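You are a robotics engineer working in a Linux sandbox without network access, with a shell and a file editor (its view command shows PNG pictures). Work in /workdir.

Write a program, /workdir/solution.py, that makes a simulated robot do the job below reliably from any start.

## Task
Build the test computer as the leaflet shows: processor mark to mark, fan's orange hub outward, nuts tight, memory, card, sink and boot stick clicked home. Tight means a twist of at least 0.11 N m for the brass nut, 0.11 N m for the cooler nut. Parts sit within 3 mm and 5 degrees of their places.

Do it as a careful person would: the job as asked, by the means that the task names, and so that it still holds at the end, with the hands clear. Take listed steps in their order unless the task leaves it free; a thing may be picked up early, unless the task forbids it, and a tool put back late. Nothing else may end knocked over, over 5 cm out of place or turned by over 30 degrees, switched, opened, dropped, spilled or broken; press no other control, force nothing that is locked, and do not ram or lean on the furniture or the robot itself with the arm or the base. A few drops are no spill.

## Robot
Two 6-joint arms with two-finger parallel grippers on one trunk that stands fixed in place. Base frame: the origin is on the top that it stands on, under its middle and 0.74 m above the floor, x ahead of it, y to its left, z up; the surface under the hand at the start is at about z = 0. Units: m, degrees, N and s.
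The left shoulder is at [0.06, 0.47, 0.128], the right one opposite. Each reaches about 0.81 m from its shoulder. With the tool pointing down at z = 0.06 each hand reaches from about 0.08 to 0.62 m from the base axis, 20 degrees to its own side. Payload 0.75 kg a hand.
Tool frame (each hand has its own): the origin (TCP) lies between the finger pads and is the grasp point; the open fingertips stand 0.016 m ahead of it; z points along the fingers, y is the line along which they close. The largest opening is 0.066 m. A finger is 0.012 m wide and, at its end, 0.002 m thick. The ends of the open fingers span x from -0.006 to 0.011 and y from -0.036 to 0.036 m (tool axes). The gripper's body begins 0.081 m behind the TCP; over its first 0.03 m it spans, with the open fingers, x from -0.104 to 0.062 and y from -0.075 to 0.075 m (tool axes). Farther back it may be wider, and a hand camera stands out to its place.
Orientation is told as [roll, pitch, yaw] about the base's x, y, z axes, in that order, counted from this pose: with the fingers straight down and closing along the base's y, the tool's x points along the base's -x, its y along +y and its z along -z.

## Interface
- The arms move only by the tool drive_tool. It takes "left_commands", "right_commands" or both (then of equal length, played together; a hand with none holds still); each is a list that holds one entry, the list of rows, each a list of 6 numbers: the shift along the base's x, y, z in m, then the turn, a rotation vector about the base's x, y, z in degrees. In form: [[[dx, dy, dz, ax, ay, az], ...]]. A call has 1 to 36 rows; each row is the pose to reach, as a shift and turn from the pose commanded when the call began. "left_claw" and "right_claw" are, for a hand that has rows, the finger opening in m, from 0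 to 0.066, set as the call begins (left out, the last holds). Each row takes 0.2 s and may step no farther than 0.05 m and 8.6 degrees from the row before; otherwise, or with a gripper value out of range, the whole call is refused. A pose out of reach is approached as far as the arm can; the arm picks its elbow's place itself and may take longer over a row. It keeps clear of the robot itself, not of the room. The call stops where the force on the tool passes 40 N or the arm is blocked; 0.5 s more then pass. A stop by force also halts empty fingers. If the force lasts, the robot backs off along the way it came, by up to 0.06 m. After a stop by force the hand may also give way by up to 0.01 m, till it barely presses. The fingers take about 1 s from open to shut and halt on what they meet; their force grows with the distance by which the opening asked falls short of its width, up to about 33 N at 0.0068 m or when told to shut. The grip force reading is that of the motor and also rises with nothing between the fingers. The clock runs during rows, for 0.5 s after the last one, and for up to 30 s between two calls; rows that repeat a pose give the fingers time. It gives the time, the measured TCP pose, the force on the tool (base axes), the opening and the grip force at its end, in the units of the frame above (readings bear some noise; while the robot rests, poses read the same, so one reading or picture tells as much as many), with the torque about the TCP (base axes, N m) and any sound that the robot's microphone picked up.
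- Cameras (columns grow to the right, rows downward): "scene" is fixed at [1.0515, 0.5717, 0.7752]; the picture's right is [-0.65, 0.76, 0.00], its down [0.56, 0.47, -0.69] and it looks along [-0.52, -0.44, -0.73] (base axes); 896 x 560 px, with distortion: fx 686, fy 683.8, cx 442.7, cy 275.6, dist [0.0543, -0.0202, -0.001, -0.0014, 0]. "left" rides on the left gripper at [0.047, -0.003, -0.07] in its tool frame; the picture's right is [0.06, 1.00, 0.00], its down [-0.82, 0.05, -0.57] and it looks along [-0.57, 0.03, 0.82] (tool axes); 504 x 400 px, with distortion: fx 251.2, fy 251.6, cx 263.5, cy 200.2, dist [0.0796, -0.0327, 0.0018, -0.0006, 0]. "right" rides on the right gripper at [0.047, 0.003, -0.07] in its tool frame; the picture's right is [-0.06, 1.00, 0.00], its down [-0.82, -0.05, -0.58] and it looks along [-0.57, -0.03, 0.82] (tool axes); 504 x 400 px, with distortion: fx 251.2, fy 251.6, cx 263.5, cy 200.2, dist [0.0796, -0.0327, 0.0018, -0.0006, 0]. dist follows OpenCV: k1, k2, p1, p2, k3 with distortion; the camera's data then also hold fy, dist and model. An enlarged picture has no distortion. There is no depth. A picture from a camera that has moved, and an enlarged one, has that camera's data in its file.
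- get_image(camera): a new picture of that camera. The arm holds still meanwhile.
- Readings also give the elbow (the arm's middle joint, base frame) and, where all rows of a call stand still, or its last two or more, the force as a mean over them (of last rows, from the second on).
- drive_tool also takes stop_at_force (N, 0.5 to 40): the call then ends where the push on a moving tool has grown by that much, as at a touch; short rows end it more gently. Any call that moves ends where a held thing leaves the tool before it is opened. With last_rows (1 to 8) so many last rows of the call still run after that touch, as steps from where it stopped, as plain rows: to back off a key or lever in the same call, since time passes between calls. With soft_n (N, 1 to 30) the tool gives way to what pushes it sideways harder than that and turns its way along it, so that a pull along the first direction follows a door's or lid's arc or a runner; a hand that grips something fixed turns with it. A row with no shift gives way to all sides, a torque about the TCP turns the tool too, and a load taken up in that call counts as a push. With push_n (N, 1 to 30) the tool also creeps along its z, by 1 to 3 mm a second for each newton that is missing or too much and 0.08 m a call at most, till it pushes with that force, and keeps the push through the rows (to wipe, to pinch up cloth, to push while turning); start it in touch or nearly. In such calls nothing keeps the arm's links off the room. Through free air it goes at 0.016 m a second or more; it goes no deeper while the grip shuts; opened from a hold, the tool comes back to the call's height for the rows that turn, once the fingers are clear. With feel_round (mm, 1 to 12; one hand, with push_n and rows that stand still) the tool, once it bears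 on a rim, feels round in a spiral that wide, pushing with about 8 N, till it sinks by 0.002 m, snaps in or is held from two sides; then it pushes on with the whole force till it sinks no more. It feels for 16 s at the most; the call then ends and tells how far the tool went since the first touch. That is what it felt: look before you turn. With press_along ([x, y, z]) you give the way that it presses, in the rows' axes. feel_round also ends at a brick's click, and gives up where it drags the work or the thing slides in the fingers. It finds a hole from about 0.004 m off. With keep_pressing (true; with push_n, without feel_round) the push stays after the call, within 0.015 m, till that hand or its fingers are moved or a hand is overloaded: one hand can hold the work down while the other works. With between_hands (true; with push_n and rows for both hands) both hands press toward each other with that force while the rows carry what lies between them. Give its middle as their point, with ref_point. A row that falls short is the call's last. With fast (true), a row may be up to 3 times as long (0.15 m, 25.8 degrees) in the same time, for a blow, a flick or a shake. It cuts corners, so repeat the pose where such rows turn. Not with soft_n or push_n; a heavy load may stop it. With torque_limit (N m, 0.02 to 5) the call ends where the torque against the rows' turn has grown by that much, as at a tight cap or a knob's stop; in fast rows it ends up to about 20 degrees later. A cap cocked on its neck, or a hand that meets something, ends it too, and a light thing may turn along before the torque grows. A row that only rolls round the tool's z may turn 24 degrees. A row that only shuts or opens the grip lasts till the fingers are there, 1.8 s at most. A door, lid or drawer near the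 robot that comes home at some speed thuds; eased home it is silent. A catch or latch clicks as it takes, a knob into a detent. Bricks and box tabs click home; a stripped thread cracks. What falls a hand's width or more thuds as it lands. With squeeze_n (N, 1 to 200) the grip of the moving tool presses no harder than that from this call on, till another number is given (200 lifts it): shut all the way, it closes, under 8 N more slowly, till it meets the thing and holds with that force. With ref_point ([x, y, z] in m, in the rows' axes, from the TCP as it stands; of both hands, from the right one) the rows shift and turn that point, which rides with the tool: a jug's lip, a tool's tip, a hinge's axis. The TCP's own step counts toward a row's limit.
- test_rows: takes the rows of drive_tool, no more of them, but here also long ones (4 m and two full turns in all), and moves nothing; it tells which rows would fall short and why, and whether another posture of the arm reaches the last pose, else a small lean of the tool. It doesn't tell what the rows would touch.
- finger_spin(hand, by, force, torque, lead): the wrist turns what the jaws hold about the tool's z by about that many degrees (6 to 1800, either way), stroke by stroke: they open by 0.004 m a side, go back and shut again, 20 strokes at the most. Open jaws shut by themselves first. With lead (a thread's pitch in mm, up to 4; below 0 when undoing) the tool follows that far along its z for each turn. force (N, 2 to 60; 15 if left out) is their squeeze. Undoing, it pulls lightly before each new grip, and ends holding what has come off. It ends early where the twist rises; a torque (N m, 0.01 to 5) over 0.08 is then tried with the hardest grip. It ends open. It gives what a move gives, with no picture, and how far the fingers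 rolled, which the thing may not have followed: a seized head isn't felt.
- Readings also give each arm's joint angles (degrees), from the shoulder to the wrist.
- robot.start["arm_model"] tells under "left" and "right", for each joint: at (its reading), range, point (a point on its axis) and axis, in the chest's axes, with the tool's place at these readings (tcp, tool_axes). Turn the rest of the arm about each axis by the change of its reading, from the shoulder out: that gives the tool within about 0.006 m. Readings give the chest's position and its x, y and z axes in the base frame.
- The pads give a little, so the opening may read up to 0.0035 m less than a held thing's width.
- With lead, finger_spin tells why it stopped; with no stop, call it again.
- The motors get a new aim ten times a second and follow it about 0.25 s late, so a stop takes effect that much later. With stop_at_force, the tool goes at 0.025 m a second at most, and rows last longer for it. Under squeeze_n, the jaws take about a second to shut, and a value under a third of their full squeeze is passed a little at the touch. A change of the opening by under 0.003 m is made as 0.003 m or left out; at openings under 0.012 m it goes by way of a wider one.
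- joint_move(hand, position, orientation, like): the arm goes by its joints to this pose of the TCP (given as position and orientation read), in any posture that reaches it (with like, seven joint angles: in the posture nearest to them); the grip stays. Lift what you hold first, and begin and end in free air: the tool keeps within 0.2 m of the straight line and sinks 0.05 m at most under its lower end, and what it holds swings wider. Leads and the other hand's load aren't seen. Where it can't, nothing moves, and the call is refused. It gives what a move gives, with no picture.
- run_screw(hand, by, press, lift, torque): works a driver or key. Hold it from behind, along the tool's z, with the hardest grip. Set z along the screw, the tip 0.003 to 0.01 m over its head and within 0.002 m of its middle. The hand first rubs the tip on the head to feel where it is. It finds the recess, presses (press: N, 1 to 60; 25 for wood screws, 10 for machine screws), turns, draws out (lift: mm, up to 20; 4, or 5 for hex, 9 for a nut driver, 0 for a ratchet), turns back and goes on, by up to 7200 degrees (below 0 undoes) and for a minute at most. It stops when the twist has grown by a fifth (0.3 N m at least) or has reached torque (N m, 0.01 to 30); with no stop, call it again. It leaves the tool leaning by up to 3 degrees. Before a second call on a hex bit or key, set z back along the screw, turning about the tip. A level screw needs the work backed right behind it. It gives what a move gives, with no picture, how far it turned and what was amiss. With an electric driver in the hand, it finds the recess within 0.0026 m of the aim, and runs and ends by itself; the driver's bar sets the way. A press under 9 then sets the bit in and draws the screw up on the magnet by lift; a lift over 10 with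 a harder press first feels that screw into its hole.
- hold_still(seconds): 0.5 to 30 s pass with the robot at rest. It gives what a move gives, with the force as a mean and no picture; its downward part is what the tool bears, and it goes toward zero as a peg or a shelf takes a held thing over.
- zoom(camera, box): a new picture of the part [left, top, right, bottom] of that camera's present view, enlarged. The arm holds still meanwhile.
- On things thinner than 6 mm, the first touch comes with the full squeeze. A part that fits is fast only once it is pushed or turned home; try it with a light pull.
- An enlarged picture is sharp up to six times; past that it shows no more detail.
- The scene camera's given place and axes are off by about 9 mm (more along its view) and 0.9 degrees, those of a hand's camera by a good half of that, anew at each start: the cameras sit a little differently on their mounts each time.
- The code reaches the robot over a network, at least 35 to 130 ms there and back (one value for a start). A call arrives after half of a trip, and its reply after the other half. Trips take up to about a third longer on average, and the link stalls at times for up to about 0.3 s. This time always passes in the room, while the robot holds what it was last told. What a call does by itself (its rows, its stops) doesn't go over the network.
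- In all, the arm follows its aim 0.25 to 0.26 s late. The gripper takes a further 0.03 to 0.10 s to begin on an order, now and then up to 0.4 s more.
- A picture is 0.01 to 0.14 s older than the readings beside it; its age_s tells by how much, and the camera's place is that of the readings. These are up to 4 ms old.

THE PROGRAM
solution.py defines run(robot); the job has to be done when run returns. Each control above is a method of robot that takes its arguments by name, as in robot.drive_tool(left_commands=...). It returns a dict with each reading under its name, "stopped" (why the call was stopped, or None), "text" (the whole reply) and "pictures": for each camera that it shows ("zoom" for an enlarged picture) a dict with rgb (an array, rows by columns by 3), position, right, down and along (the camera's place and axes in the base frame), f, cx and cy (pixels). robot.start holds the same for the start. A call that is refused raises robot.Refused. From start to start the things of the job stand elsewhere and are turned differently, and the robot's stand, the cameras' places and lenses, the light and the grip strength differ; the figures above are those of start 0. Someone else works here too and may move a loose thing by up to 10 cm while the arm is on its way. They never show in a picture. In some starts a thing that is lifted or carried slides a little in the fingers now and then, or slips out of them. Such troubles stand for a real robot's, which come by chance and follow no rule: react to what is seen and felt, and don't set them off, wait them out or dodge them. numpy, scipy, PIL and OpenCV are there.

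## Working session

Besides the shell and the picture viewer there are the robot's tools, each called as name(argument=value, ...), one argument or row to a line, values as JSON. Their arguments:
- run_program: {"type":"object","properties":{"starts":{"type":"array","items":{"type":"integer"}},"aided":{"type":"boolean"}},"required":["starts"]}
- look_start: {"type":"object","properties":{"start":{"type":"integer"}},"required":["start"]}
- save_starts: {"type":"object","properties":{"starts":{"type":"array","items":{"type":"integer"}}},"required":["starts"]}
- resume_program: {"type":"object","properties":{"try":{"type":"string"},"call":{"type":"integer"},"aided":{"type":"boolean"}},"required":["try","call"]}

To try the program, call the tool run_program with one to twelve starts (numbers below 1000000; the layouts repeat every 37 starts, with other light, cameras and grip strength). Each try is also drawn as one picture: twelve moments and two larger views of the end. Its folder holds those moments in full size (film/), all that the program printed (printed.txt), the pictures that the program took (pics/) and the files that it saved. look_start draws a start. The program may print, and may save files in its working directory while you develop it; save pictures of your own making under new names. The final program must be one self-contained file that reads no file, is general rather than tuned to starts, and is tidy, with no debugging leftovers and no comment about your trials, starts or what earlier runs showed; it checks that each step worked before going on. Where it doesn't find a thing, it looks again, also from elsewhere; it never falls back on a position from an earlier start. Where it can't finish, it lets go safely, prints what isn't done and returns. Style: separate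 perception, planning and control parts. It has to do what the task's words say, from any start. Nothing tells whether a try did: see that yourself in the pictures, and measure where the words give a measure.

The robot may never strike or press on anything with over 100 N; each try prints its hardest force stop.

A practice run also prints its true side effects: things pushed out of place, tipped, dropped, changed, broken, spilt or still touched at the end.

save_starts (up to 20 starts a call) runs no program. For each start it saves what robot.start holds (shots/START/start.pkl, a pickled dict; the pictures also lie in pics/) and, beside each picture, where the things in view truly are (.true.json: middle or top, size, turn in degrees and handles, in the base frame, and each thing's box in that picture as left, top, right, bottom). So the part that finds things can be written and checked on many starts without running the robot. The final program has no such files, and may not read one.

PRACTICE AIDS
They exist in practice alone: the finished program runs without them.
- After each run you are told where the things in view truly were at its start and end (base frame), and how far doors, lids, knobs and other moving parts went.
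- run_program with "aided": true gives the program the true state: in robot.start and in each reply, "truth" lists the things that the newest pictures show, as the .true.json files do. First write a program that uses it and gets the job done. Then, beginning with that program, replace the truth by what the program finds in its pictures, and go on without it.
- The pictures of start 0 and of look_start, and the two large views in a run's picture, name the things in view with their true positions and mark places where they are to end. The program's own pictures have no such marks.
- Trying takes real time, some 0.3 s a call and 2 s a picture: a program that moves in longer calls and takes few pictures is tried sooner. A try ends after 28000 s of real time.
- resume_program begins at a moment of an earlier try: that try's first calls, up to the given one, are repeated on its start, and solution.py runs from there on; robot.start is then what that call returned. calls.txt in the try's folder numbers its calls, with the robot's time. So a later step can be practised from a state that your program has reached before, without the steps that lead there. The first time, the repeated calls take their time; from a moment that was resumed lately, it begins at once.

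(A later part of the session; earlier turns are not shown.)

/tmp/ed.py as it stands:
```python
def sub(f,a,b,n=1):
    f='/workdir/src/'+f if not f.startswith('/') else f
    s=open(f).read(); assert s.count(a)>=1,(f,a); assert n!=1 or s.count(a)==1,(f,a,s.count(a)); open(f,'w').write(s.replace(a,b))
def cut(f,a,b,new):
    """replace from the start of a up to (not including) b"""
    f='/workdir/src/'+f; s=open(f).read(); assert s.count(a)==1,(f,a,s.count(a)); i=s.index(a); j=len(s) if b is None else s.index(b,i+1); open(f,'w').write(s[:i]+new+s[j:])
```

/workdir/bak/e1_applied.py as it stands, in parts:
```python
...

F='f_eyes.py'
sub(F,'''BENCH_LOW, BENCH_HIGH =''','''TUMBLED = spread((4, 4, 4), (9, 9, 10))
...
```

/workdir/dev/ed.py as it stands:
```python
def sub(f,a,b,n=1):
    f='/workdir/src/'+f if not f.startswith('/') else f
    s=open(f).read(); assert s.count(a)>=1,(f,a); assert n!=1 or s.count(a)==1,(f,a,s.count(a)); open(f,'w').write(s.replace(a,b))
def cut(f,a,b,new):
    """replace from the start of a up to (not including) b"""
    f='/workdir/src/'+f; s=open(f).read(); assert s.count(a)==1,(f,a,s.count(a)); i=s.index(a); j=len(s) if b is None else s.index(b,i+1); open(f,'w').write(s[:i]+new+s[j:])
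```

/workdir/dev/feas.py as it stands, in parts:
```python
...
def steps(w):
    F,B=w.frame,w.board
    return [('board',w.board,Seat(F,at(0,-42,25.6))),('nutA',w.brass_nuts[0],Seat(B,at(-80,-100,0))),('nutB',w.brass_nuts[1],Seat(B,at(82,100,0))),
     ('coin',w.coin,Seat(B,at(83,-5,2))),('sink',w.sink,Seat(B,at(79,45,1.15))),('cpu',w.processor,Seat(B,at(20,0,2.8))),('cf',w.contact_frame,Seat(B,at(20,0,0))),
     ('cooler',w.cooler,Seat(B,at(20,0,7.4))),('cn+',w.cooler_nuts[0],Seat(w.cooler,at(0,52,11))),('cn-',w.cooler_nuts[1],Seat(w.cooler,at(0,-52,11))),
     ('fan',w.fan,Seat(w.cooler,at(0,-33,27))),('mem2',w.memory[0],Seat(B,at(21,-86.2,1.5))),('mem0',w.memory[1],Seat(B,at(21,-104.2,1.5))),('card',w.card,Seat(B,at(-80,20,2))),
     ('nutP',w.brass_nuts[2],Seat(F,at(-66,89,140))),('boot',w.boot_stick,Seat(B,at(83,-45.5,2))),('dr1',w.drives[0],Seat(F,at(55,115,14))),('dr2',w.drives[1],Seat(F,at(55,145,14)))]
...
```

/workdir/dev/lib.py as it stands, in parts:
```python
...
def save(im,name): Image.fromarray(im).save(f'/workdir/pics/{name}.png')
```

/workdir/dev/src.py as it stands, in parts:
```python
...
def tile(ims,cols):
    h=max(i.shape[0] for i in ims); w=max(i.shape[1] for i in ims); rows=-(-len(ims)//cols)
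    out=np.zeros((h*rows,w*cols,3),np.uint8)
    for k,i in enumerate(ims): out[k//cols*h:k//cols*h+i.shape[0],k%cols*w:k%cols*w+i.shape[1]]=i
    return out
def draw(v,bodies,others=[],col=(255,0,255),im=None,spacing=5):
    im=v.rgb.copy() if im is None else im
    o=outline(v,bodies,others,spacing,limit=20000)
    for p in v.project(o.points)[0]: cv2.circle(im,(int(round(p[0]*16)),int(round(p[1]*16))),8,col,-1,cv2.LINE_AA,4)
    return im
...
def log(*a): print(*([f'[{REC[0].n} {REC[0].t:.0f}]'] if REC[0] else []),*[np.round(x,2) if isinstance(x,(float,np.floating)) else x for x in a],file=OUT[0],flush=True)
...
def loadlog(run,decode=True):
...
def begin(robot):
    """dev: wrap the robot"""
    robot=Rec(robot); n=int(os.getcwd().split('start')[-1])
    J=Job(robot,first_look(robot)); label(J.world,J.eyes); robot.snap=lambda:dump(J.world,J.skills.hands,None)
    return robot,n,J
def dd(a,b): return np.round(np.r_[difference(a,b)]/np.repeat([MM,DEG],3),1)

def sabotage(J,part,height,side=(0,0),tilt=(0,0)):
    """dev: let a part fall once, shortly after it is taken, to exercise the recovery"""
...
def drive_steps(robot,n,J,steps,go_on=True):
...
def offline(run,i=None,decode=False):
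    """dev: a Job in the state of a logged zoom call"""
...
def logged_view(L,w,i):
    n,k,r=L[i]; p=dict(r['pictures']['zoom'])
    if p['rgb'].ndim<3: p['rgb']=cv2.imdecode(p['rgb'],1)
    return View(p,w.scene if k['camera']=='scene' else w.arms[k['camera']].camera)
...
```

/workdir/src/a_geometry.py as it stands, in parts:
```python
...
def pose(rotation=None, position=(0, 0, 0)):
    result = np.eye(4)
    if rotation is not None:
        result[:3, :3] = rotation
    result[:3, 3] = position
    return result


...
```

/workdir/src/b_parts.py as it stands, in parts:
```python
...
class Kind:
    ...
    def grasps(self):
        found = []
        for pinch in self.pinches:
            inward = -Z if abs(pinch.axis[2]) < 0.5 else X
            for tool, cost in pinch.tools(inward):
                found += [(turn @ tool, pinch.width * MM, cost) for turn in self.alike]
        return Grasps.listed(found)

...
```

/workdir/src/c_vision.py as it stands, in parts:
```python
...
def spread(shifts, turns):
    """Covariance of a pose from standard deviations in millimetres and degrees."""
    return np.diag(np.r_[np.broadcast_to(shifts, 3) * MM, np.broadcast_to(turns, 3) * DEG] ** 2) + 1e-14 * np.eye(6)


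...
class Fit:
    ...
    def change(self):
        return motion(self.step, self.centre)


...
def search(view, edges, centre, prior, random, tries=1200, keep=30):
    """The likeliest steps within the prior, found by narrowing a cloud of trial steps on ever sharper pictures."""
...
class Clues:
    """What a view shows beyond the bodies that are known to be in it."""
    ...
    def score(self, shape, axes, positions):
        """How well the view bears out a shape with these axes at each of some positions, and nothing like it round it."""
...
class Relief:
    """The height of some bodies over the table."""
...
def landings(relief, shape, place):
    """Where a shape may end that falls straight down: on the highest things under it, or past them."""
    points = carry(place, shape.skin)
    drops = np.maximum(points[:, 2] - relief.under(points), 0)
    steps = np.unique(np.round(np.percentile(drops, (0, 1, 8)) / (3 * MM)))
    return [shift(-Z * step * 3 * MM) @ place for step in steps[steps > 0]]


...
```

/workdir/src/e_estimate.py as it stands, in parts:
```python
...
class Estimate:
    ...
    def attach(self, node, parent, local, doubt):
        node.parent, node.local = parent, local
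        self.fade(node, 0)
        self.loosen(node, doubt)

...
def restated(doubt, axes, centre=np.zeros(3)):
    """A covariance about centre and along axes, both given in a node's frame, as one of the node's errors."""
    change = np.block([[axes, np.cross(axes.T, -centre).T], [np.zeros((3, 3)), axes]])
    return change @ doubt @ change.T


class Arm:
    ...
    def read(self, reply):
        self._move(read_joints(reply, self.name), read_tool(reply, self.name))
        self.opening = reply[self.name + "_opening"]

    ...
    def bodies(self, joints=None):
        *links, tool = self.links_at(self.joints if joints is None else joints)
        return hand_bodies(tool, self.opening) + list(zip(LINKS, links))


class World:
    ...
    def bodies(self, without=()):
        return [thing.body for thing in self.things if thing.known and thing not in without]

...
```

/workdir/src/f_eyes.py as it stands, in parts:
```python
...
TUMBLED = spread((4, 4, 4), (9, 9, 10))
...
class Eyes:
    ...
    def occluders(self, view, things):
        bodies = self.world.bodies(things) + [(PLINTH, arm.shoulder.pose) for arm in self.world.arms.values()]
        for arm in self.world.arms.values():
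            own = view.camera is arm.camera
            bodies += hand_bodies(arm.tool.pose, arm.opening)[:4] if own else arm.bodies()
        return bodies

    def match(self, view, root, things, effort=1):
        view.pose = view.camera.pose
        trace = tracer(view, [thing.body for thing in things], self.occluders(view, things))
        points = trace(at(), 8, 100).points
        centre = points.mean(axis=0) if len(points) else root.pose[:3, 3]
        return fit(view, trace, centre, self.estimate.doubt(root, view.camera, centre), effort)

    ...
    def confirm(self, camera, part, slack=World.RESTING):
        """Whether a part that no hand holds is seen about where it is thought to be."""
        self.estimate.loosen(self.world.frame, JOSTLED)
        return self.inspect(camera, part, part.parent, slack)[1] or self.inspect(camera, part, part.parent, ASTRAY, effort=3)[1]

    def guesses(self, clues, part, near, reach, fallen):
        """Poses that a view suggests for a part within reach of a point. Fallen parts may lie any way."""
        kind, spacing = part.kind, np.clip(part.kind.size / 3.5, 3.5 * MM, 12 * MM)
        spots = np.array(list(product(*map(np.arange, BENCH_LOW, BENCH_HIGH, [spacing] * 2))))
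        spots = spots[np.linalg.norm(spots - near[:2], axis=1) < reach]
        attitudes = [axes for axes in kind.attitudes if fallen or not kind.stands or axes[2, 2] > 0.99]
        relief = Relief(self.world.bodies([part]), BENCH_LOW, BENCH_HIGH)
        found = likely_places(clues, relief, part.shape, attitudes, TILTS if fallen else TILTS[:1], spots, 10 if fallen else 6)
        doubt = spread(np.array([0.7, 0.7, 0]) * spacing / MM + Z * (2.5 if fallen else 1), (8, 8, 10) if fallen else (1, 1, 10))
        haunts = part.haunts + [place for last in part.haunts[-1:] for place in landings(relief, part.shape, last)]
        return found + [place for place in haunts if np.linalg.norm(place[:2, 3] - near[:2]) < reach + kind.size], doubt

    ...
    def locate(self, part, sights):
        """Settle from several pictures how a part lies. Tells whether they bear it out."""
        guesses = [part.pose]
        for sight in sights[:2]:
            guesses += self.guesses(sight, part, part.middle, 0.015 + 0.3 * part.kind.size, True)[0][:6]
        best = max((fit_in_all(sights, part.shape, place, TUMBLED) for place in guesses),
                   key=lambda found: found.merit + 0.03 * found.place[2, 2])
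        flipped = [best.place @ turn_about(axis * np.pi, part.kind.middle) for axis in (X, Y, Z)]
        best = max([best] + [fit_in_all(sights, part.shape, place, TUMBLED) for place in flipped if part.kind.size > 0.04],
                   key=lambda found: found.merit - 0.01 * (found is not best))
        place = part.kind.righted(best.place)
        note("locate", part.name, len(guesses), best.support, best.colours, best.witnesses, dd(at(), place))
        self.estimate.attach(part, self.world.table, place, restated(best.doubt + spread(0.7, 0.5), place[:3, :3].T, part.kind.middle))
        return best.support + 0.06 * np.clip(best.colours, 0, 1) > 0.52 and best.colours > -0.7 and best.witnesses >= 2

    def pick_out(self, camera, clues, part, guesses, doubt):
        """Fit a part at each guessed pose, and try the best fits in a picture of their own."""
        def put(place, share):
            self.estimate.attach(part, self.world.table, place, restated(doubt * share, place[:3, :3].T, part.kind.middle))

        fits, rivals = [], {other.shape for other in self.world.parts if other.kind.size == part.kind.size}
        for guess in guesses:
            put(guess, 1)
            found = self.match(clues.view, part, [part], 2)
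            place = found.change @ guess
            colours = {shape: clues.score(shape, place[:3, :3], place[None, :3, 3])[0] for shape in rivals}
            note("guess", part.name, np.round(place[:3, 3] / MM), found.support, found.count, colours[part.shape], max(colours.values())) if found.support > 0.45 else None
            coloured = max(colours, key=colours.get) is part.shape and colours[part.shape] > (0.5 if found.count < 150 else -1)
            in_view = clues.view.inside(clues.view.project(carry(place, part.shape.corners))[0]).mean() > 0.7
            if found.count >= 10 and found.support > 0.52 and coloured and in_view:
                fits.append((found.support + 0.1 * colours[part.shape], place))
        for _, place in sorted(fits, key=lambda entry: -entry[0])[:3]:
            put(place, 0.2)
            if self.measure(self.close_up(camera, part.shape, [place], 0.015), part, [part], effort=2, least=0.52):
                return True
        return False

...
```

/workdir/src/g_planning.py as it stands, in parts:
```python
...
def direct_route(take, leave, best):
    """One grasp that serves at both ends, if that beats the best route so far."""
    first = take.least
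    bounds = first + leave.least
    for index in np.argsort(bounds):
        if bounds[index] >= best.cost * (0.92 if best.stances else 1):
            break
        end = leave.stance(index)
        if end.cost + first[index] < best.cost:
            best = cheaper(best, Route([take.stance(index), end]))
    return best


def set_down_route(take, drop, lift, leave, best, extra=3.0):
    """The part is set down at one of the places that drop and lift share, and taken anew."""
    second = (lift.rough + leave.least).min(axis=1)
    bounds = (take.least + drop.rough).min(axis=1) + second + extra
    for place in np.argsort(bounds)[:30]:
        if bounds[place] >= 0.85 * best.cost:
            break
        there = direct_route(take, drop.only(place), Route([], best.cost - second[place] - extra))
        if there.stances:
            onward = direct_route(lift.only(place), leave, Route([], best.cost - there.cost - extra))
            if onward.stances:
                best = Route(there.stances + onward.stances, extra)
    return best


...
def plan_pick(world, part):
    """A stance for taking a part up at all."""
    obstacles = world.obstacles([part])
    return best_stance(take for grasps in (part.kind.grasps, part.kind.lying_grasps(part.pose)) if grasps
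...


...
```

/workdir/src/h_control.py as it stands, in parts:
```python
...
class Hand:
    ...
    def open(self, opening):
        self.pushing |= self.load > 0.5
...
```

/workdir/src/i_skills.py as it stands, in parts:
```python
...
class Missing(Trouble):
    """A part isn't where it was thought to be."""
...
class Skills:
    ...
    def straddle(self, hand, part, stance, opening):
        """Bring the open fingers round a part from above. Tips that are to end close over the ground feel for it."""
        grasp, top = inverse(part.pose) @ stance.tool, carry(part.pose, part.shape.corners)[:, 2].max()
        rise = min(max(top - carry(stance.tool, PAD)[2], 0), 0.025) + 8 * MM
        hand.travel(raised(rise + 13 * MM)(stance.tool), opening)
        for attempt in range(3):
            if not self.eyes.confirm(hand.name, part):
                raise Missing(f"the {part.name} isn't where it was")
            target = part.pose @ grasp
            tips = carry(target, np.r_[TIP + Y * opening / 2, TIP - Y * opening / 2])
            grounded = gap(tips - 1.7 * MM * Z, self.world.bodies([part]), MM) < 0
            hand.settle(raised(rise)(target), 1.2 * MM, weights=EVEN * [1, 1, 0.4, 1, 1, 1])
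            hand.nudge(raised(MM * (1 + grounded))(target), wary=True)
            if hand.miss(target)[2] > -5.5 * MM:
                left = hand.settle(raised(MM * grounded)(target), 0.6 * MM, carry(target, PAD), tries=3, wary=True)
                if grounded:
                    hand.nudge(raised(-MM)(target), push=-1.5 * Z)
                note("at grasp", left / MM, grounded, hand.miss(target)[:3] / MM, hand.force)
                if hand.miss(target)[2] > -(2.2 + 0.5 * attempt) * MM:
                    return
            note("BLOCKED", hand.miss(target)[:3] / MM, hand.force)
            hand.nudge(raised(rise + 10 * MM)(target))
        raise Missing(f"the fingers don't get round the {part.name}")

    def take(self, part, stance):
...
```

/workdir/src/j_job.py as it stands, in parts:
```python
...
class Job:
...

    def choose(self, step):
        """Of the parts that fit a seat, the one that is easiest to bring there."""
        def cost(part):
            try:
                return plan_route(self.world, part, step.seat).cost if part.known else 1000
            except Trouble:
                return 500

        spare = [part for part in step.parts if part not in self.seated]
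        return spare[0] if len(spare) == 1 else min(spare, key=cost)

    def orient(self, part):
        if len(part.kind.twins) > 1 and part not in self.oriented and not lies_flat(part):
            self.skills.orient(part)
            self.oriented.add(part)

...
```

```bash
cd /workdir; cat > /tmp/e3.py <<'E'
from ed import *
sub('g_planning.py','''    for index in np.argsort(bounds):
        if bounds[index] >= best.cost * (0.92 if best.stances else 1):
''','''    for rank, index in enumerate(np.argsort(bounds)):
        if bounds[index] >= best.cost * (0.92 - rank / 1500 if best.stances else 1):
''')
sub('g_planning.py','''    for place in np.argsort(bounds)[:30]:
        if bounds[place] >= 0.85 * best.cost:
''','''    for rank, place in enumerate(np.argsort(bounds)[:30]):
        if bounds[place] >= (0.85 - 0.02 * rank * bool(best.stances)) * best.cost:
''')
cut('j_job.py','    def choose(','    def orient','''    def choose(self, step):
        """Of the parts that fit a seat, the one that is easiest to take."""
        def cost(part):
            try:
                return plan_pick(self.world, part).cost + 20 * (1 - part.pose[2, 2]) if part.known else 1000
            except Trouble:
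                return 500

        spare = [part for part in step.parts if part not in self.seated]
        return spare[0] if len(spare) == 1 else min(spare, key=cost)

''')
E
./py /tmp/e3.py && (./py dev/dry.py 0 3 7 6 8 > /tmp/d1.txt 2>&1 & ./py dev/dry.py 2 10 18 12 15 > /tmp/d2.txt 2>&1; wait; cat /tmp/d1.txt /tmp/d2.txt | sed -e 's/ [0-4]s//g' | cut -c1-500)
```

```text
0 0:r6r7 | 1:l5l5r4r3+r3r4 15s | 2:l3l5 | 3:l7l2r2r6a | 4:l11l11 | 5:l3l4r6r4+r6r4 | 6:l3l6r7r5+r7r5 18s | 7:l4l3r2r12a T[6] | 8:l5l4 | 9:l10l6r3r3+r4r3 34s | 10:l1l2r6r5+r6r5 T[5, 4] | 11:l7l2r2r4a | 12:l7l2r2r4a | 13:r2r4 T[4] | 14:l3l2 | 15:l4l1r1r5a | 16:l2l3 | 17:l1l2 RSS 248
3 0:r2r2 T[2] | 1:l3l4r1r1+r2r1 | 2:l3l4 | 3:l2l2r2r3a | 4:l8l7r2r3+r2r3 10s | 5:l2l4r3r3+r3r3 | 6:l4l5r4r3+r4r3 18s | 7:l2l3r1r2+r2r2 | 8:l1l4 | 9:l3l4r6r2+r6r2 16s | 10:l1l2r2r2+r2r2 T[6, 5] | 11:l4l2r2r4a | 12:l4l2r2r3a | 13:r1r2 T[4] | 14:l3l2 | 15:l3l1r1r3a | 16:l1l4 | 17:l1l2 RSS 255
7 0:r6r7 | 1:l5l5r4r4+r4r4 12s | 2:l3l5 | 3:l7l2r2r5a | 4:l12l1r1r9a 11s | 5:l3l4l5l7+l5l7 6s | 6:l3l7r7r5+l4l7 18s | 7:l1l3r4r7+r4r7 | 8:l4l4 | 9:l9l8r14r3+r14r3 43s | 10:l1l2r7r3+r7r3 T[4, 3] | 11:l4l2r2r5a | 12:l7l2r2r4a | 13:r2r4 T[4] | 14:l5l2 | 15:l4l1r1r5a | 16:l2l3 | 17:l1l2 RSS 257
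6 0:r2r9 T[5] | 1:l5l6r3r2+r3r2 11s | 2:l4l6 | 3:l5l1r1r4a | 4:l10l1r1r7a 10s | 5:l3l7r5r3+r5r3 | 6:l7l1r1r16a 29s | 7:l3l4r2r3+r2r3 | 8:l4l5 | 9:l14l13r3r2+r3r2 29s | 10:l1l4r3r3+r3r3 T[5] | 11:l6l2r2r4a | 12:l5l2r2r3a | 13:r1r3 T[4] | 14:l4l2 | 15:l4l1r1r3a | 16:l2l4 | 17:l1l3 RSS 257
8 0:r2r3 | 1:l1l3r3r1+r3r1 8s | 2:l2l3 | 3:l2l6 | 4:l3l5 | 5:l2l1l2l5+l2l5 5s | 6:l2l3l3l6+l3l6 11s T[2, 5] | 7:l1l2r2r4+r2r4 T[4] | 8:l3l3 | 9:l3l2r10r4+r11r4 37s | 10:l3l5r3r3+r4r3 5s T[5] | 11:l4l2r2r4a | 12:l3l2r2r3a | 13:r2r3 T[4] | 14:l2l1 | 15:l3l1r1r3a | 16:l1l2 | 17:l1l2 RSS 263
2 0:r1r3 | 1:l3l5 | 2:l2l2 | 3:l1l4 | 4:l2l3 | 5:l2l3 | 6:l5l5 | 7:l4l5 | 8:l1l2 | 9:l2l2r3r2+r3r2 12s | 10:l2l3r4r3+r4r3 T[4, 3] | 11:l2l1r1r4a | 12:l2l1r1r4a | 13:r2r3 T[4] | 14:l3l1 | 15:l3l1r1r3a | 16:l1l2 | 17:l1l1 RSS 240
10 0:r1r1 | 1:l2l3r1r1+r1r1 | 2:l2l4 | 3:l1l2r2r2a | 4:l5l8 | 5:l2l8r2r2+r2r2 T[3] | 6:l6l6r3r2+r3r2 23s | 7:l2l3r1r2+r1r2 | 8:l2l4 | 9:l2l3r4r3+r4r3 12s | 10:l1l2r2r2+r2r2 T[6, 5] | 11:l2l1r1r4a | 12:l3l1r1r3a | 13:r1r2 T[4] | 14:l2l2 | 15:l3l1r1r3a | 16:l1l4 | 17:l1l2 RSS 256
18 0:r2r2 T[2] | 1:l3l4r1r1+r2r1 | 2:l3l4 | 3:l2l2r2r3a | 4:l8l7r2r3+r2r3 9s | 5:l2l4r3r3+r3r3 | 6:l4l5r4r3+r4r3 19s | 7:l2l3r1r2+r2r2 | 8:l3l4 | 9:l4l4r7r4+r7r4 17s | 10:l1l2r2r2+r2r2 T[6, 5] | 11:l4l2r2r4a | 12:l4l2r2r3a | 13:r1r2 T[4] | 14:l4l2 | 15:l3l1r1r3a | 16:l1l4 | 17:l1l2 RSS 270
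12 0:r6r7 | 1:l5l5r4r3+r3r4 16s | 2:l3l5 | 3:l7l2r2r6a | 4:l11l11 | 5:l3l4r6r4+r6r4 | 6:l4l7r7r5+r7r5 22s | 7:l4l3r2r12a T[6] | 8:l2l4 | 9:l11l6r3r3+r4r3 29s | 10:l1l2r6r5+r6r5 T[6, 4] | 11:l7l2r2r4a | 12:l7l2r2r4a | 13:r2r4 T[4] | 14:l3l2 | 15:l4l1r1r5a | 16:l2l3 | 17:l1l2 RSS 273
15 0:r2r2 T[2] | 1:l5l3r1r1+r2r1 5s | 2:l2l4 | 3:l2l2r2r3a | 4:l8l7r2r3+r2r3 8s | 5:l2l4r3r3+r3r3 | 6:l4l5r4r3+r4r3 18s | 7:l2l3r1r2+r2r2 | 8:l4l4 6s | 9:l7l6r7r4+r7r4 51s | 10:l1l2r2r2+r2r2 T[6, 5] | 11:l4l2r2r4a | 12:l4l2r2r3a | 13:r1r2 T[4] | 14:l3l2 | 15:l3l1r1r3a | 16:l1l4 | 17:l1l2 RSS 278
```

```bash
cd /workdir; grep -n -E 'TROUBLE|grip|STOPPED|ROUTE' runs/016_start151/log.txt | cut -c1-140 | head -8; cat > /tmp/a.py <<'E'
from src import *
import re
run='016_start151'; L=loadlog(run,False)
i=int(re.search(r'\[(\d+) \d+\] TROUBLE',open(f'runs/{run}/log.txt').read())[1])
zs=[k for k in range(i,i+14) if L[k][0]=='zoom']; print(zs,[L[k][1] for k in zs])
k=zs[1]; _,J,w=offline(L,k); b=w.board
print(b.known,[dd(at(),h) for h in b.haunts],dd(at(),J.steps[0].seat.pose))
v=logged_view(L,w,k); C=Clues(v,J.eyes.occluders(v,[]))
relief=Relief(w.bodies([b]),BENCH_LOW,BENCH_HIGH)
for g in b.haunts+landings(relief,b.shape,b.haunts[-1]):
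    w.estimate.attach(b,w.table,g,restated(spread((8,8,2.5),(8,8,10)),g[:3,:3].T,b.kind.middle)); F=J.eyes.match(v,b,[b],2)
    print(dd(at(),g),round(F.support,2),F.count,dd(at(),F.change@g), C.score(b.shape,(F.change@g)[:3,:3],(F.change@g)[None,:3,3]))
E
./py /tmp/a.py
```

```text
96:[64 82] ROUTE main board [('r', 2, 15), ('r', 2, 15)] False
102:[75 101] grip main board 44.2 44.5 33.2
107:[79 107]    STOPPED stopped in row 13 (right hand): the held thing left the tool; the commanded pose is now the measured one
110:[79 107] TROUBLE Dropped('it slipped out of the right hand') 
193:[163 669] TROUBLE Missing("the main board isn't found") 
274:[242 1231] TROUBLE Missing("the main board isn't found") 
361:[320 1888] TROUBLE Missing("the main board isn't found") 
[82, 85, 87, 89, 91] [{'camera': 'scene', 'box': [338, 159, 708, 391]}, {'camera': 'scene', 'box': [358, 186, 669, 381]}, {'camera': 'right', 'box': [0, 0, 504, 400]}, {'camera': 'right', 'box': [0, 0, 504, 400]}, {'camera': 'right', 'box': [0, 0, 504, 400]}]
False [array([  67. , -320. ,   19.6,    0. ,    0. ,    0. ]), array([  67.5, -320.6,   19.9,   -0.8,   -0.1,   -0.3]), array([-44.8, -36.4,  77.9,  -0.5,   0.4,   0.7])] [-34.  -25.5  25.6   0.   -0.1   0.4]
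[  67.  -320.    19.6    0.     0.     0. ] 0.2 444 [  48.5 -324.6   22.1  -14.     4.6  -10.6] [-1.76]
[  67.5 -320.6   19.9   -0.8   -0.1   -0.3] 0.19 444 [  65.2 -327.1   21.4  -14.     3.1   -7.6] [-1.72]
[-44.8 -36.4  77.9  -0.5   0.4   0.7] 0.32 134 [-35.5 -31.2  77.6  17.1   6.3  -6.8] [-1.49]
[-44.8 -36.4  26.9  -0.5   0.4   0.7] 0.52 440 [-40.7 -39.7  27.   -3.4  -2.9  -1.1] [-0.14]
[-44.8 -36.4  23.9  -0.5   0.4   0.7] 0.51 456 [-40.3 -40.8  26.6  -3.4  -3.   -1. ] [-0.24]
[-44.8 -36.4  14.9  -0.5   0.4   0.7] 0.48 446 [-45.1 -54.1  21.5  -3.7  -2.8  -1.2] [-0.06]
```

```bash
cd /workdir; cat > /tmp/a.py <<'E'
from src import *
run='016_start151'; L=loadlog(run,False); ims=[]
for k in (85,87,89):
    _,J,w=offline(L,k); b=w.board
    v=logged_view(L,w,k); C=Clues(v,J.eyes.occluders(v,[]))
    relief=Relief(w.bodies([b]),BENCH_LOW,BENCH_HIGH); best=None
    for g in landings(relief,b.shape,b.haunts[-1]):
      for eff,sz in ((2,2.5),(4,6)):
        w.estimate.attach(b,w.table,g,restated(spread((8,8,sz),(8,8,10)),g[:3,:3].T,b.kind.middle)); F=J.eyes.match(v,b,[b],eff)
        print(k,eff,round(g[2,3]/MM),round(F.support,2),F.count,dd(at(),F.change@g))
        if best is None or F.support>best[0]: best=F.support,F.change@g
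    ims.append(cv2.resize(draw(v,[(b.shape,best[1])],J.eyes.occluders(v,[]))[:,90:-90] if k==85 else draw(v,[(b.shape,best[1])],J.eyes.occluders(v,[])),(504,396)))
save(tile(ims,3),'t')
E
./py /tmp/a.py; grep -E '#.*scene main board' runs/016_start15[08]/log.txt | head -6 | cut -c1-110
```

```text
85 2 27 0.52 440 [-40.7 -39.7  27.   -3.4  -2.9  -1.1]
85 4 27 0.57 460 [-38.4 -32.1  30.   -3.1  -3.2  -0.6]
85 2 24 0.51 456 [-40.3 -40.8  26.6  -3.4  -3.   -1. ]
85 4 24 0.56 462 [-38.1 -31.2  30.3  -3.1  -3.2  -0.6]
85 2 15 0.48 446 [-45.1 -54.1  21.5  -3.7  -2.8  -1.2]
85 4 15 0.53 443 [-39.6 -35.9  28.5  -3.3  -3.1  -0.8]
87 2 27 0.49 644 [-33.5 -19.4  30.7  -3.   -6.3  -0.2]
87 4 27 0.64 626 [-34.2 -19.5  34.4  -2.9  -3.4  -0.3]
87 2 24 0.46 628 [-32.9 -19.3  28.3  -3.3  -7.8  -0.4]
87 4 24 0.61 631 [-34.3 -19.4  34.5  -3.   -3.6  -0.3]
87 2 15 0.43 510 [-36.  -19.4  15.8  -7.5   0.3   0.4]
87 4 15 0.41 641 [-32.5 -17.6  25.8   1.8  -5.9  -0.2]
89 2 27 0.46 563 [-34.1 -21.   24.   -9.5  -3.   -0.7]
89 4 27 0.62 624 [-33.9 -19.5  34.8  -3.1  -3.4  -0.3]
89 2 24 0.54 605 [-33.2 -19.8  30.5  -4.4  -6.9  -0.4]
89 4 24 0.63 619 [-34.  -19.5  34.5  -2.9  -3.2  -0.3]
89 2 15 0.42 492 [-36.8 -21.3  15.4  -8.7 -12.2  -0.9]
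89 4 15 0.6 622 [-33.8 -19.4  33.8  -2.6  -3.7  -0.4]
runs/016_start150/log.txt:[11 13]    #5 scene main board: ok s=0.77 n=629 z=0.5 [-0.1 -0.1  0.2] [-0.1 -0.2 -0
runs/016_start150/log.txt:[65 84]    #47 scene main board: ok s=0.64 n=582 z=1.1 [-0.9 -0.2 -0.7] [-0.2 -0.  -
runs/016_start150/log.txt:[70 87]    #51 scene main board: ok s=0.64 n=585 z=1.2 [-0.4 -0.1  0.1] [-0.1  0.1 -
runs/016_start150/log.txt:[85 100]    #55 scene main board: ok s=0.65 n=605 z=1.0 [ 0.3 -0.  -0.3] [-0.1 -0.  
runs/016_start150/log.txt:[99 128]    #62 scene main board: ok s=0.69 n=412 z=1.3 [-0.   0.2 -0.1] [ 0.1  0.  
runs/016_start150/log.txt:[103 129]    #68 scene main board: ok s=0.70 n=411 z=0.9 [-0.5 -0.1 -0.1] [ 0.   0. 
```

View /workdir/pics/t.png

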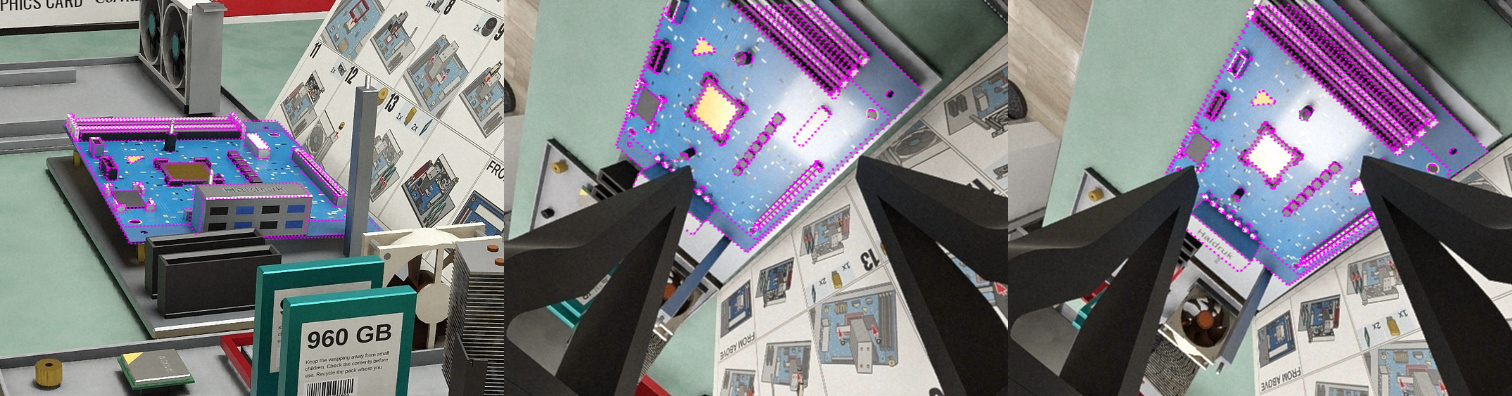

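```bash
cd /workdir; cat > /tmp/e4.py <<'E'
from ed import *
sub('f_eyes.py','''        doubt = spread(np.array([0.7, 0.7, 0]) * spacing / MM + Z * (2.5 if fallen else 1), (8, 8, 10) if fallen else (1, 1, 10))
''','''        across, up = 0.7 * spacing / MM, max(0.5 * spacing / MM, 2.5) if fallen else 1
        doubt = spread((across, across, up), (8, 8, 10) if fallen else (1, 1, 10))
''')
sub('f_eyes.py','found = self.match(clues.view, part, [part], 2)','found = self.match(clues.view, part, [part], 4 if part.kind.size > 0.1 else 2)')
sub('f_eyes.py','''        guesses = [part.pose]
''','''        guesses, doubt = [part.pose], TUMBLED + spread(40 * part.kind.size, 0)
''')
sub('f_eyes.py','part.shape, place, TUMBLED)','part.shape, place, doubt)',2)
sub('i_skills.py','''            if not self.eyes.confirm(hand.name, part):
                raise Missing(f"the {part.name} isn't where it was")
            target = part.pose @ grasp''','''            if not any(self.eyes.confirm(camera, part) for camera in (hand.name, "scene")):
                raise Missing(f"the {part.name} isn't where it was")
            target = part.pose @ grasp''')
E
./py /tmp/e4.py
cat > solution.py <<'E'
import sys; sys.path.insert(0,'/workdir/dev')
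from src import *
PLAN={199:([0,8,9,5,7],[],[]),236:([0,8,9,1],[1],[]),203:([0,1,2,14,8,9],[1,14],[]),201:([0,1,2,14,8,9],[2],[]),202:([0,8,9,1,2],[1],[]),186:([0,8,9,2,14],[14],[]),
 191:([0,5,7,10,11,12],[],[]),192:([0,5,7,10,11,12],[],[]),185:([0,5,7,9,10],[9],[]),188:([0,5,7,8],[8],[('main board',70,(-50,280))]),
 194:([0,11,16,15],[],[('memory stick',40),('slim drive',35),('boot stick',40)]),195:([0,13,3,7,10],[],[('main board',45),('video card',30),('fan',45)])}
def run(robot):
    robot,n,J=begin(robot); robot.cap=850
    steps,tight,drops=PLAN[n]
    real=J.tighten; J.tighten=lambda nut: real(nut) if any(J.seated[nut].base is J.steps[i].seat.base and np.linalg.norm(J.seated[nut].local[:3,3]-J.steps[i].seat.local[:3,3])<.002 for i in tight) else None
    for d in drops: sabotage(J,*d)
    say=sys.stdout; sys.stdout=OUT[0]
    try: drive_steps(robot,n,J,steps)
    finally: sys.stdout=say
    print('not done',[i for i in steps if J.steps[i] not in J.done])
E
./py -c "
from src import *
print(len(BRASS_NUT.grasps.tools))" && cp -r src bak/src_017
```

```text
1224
```

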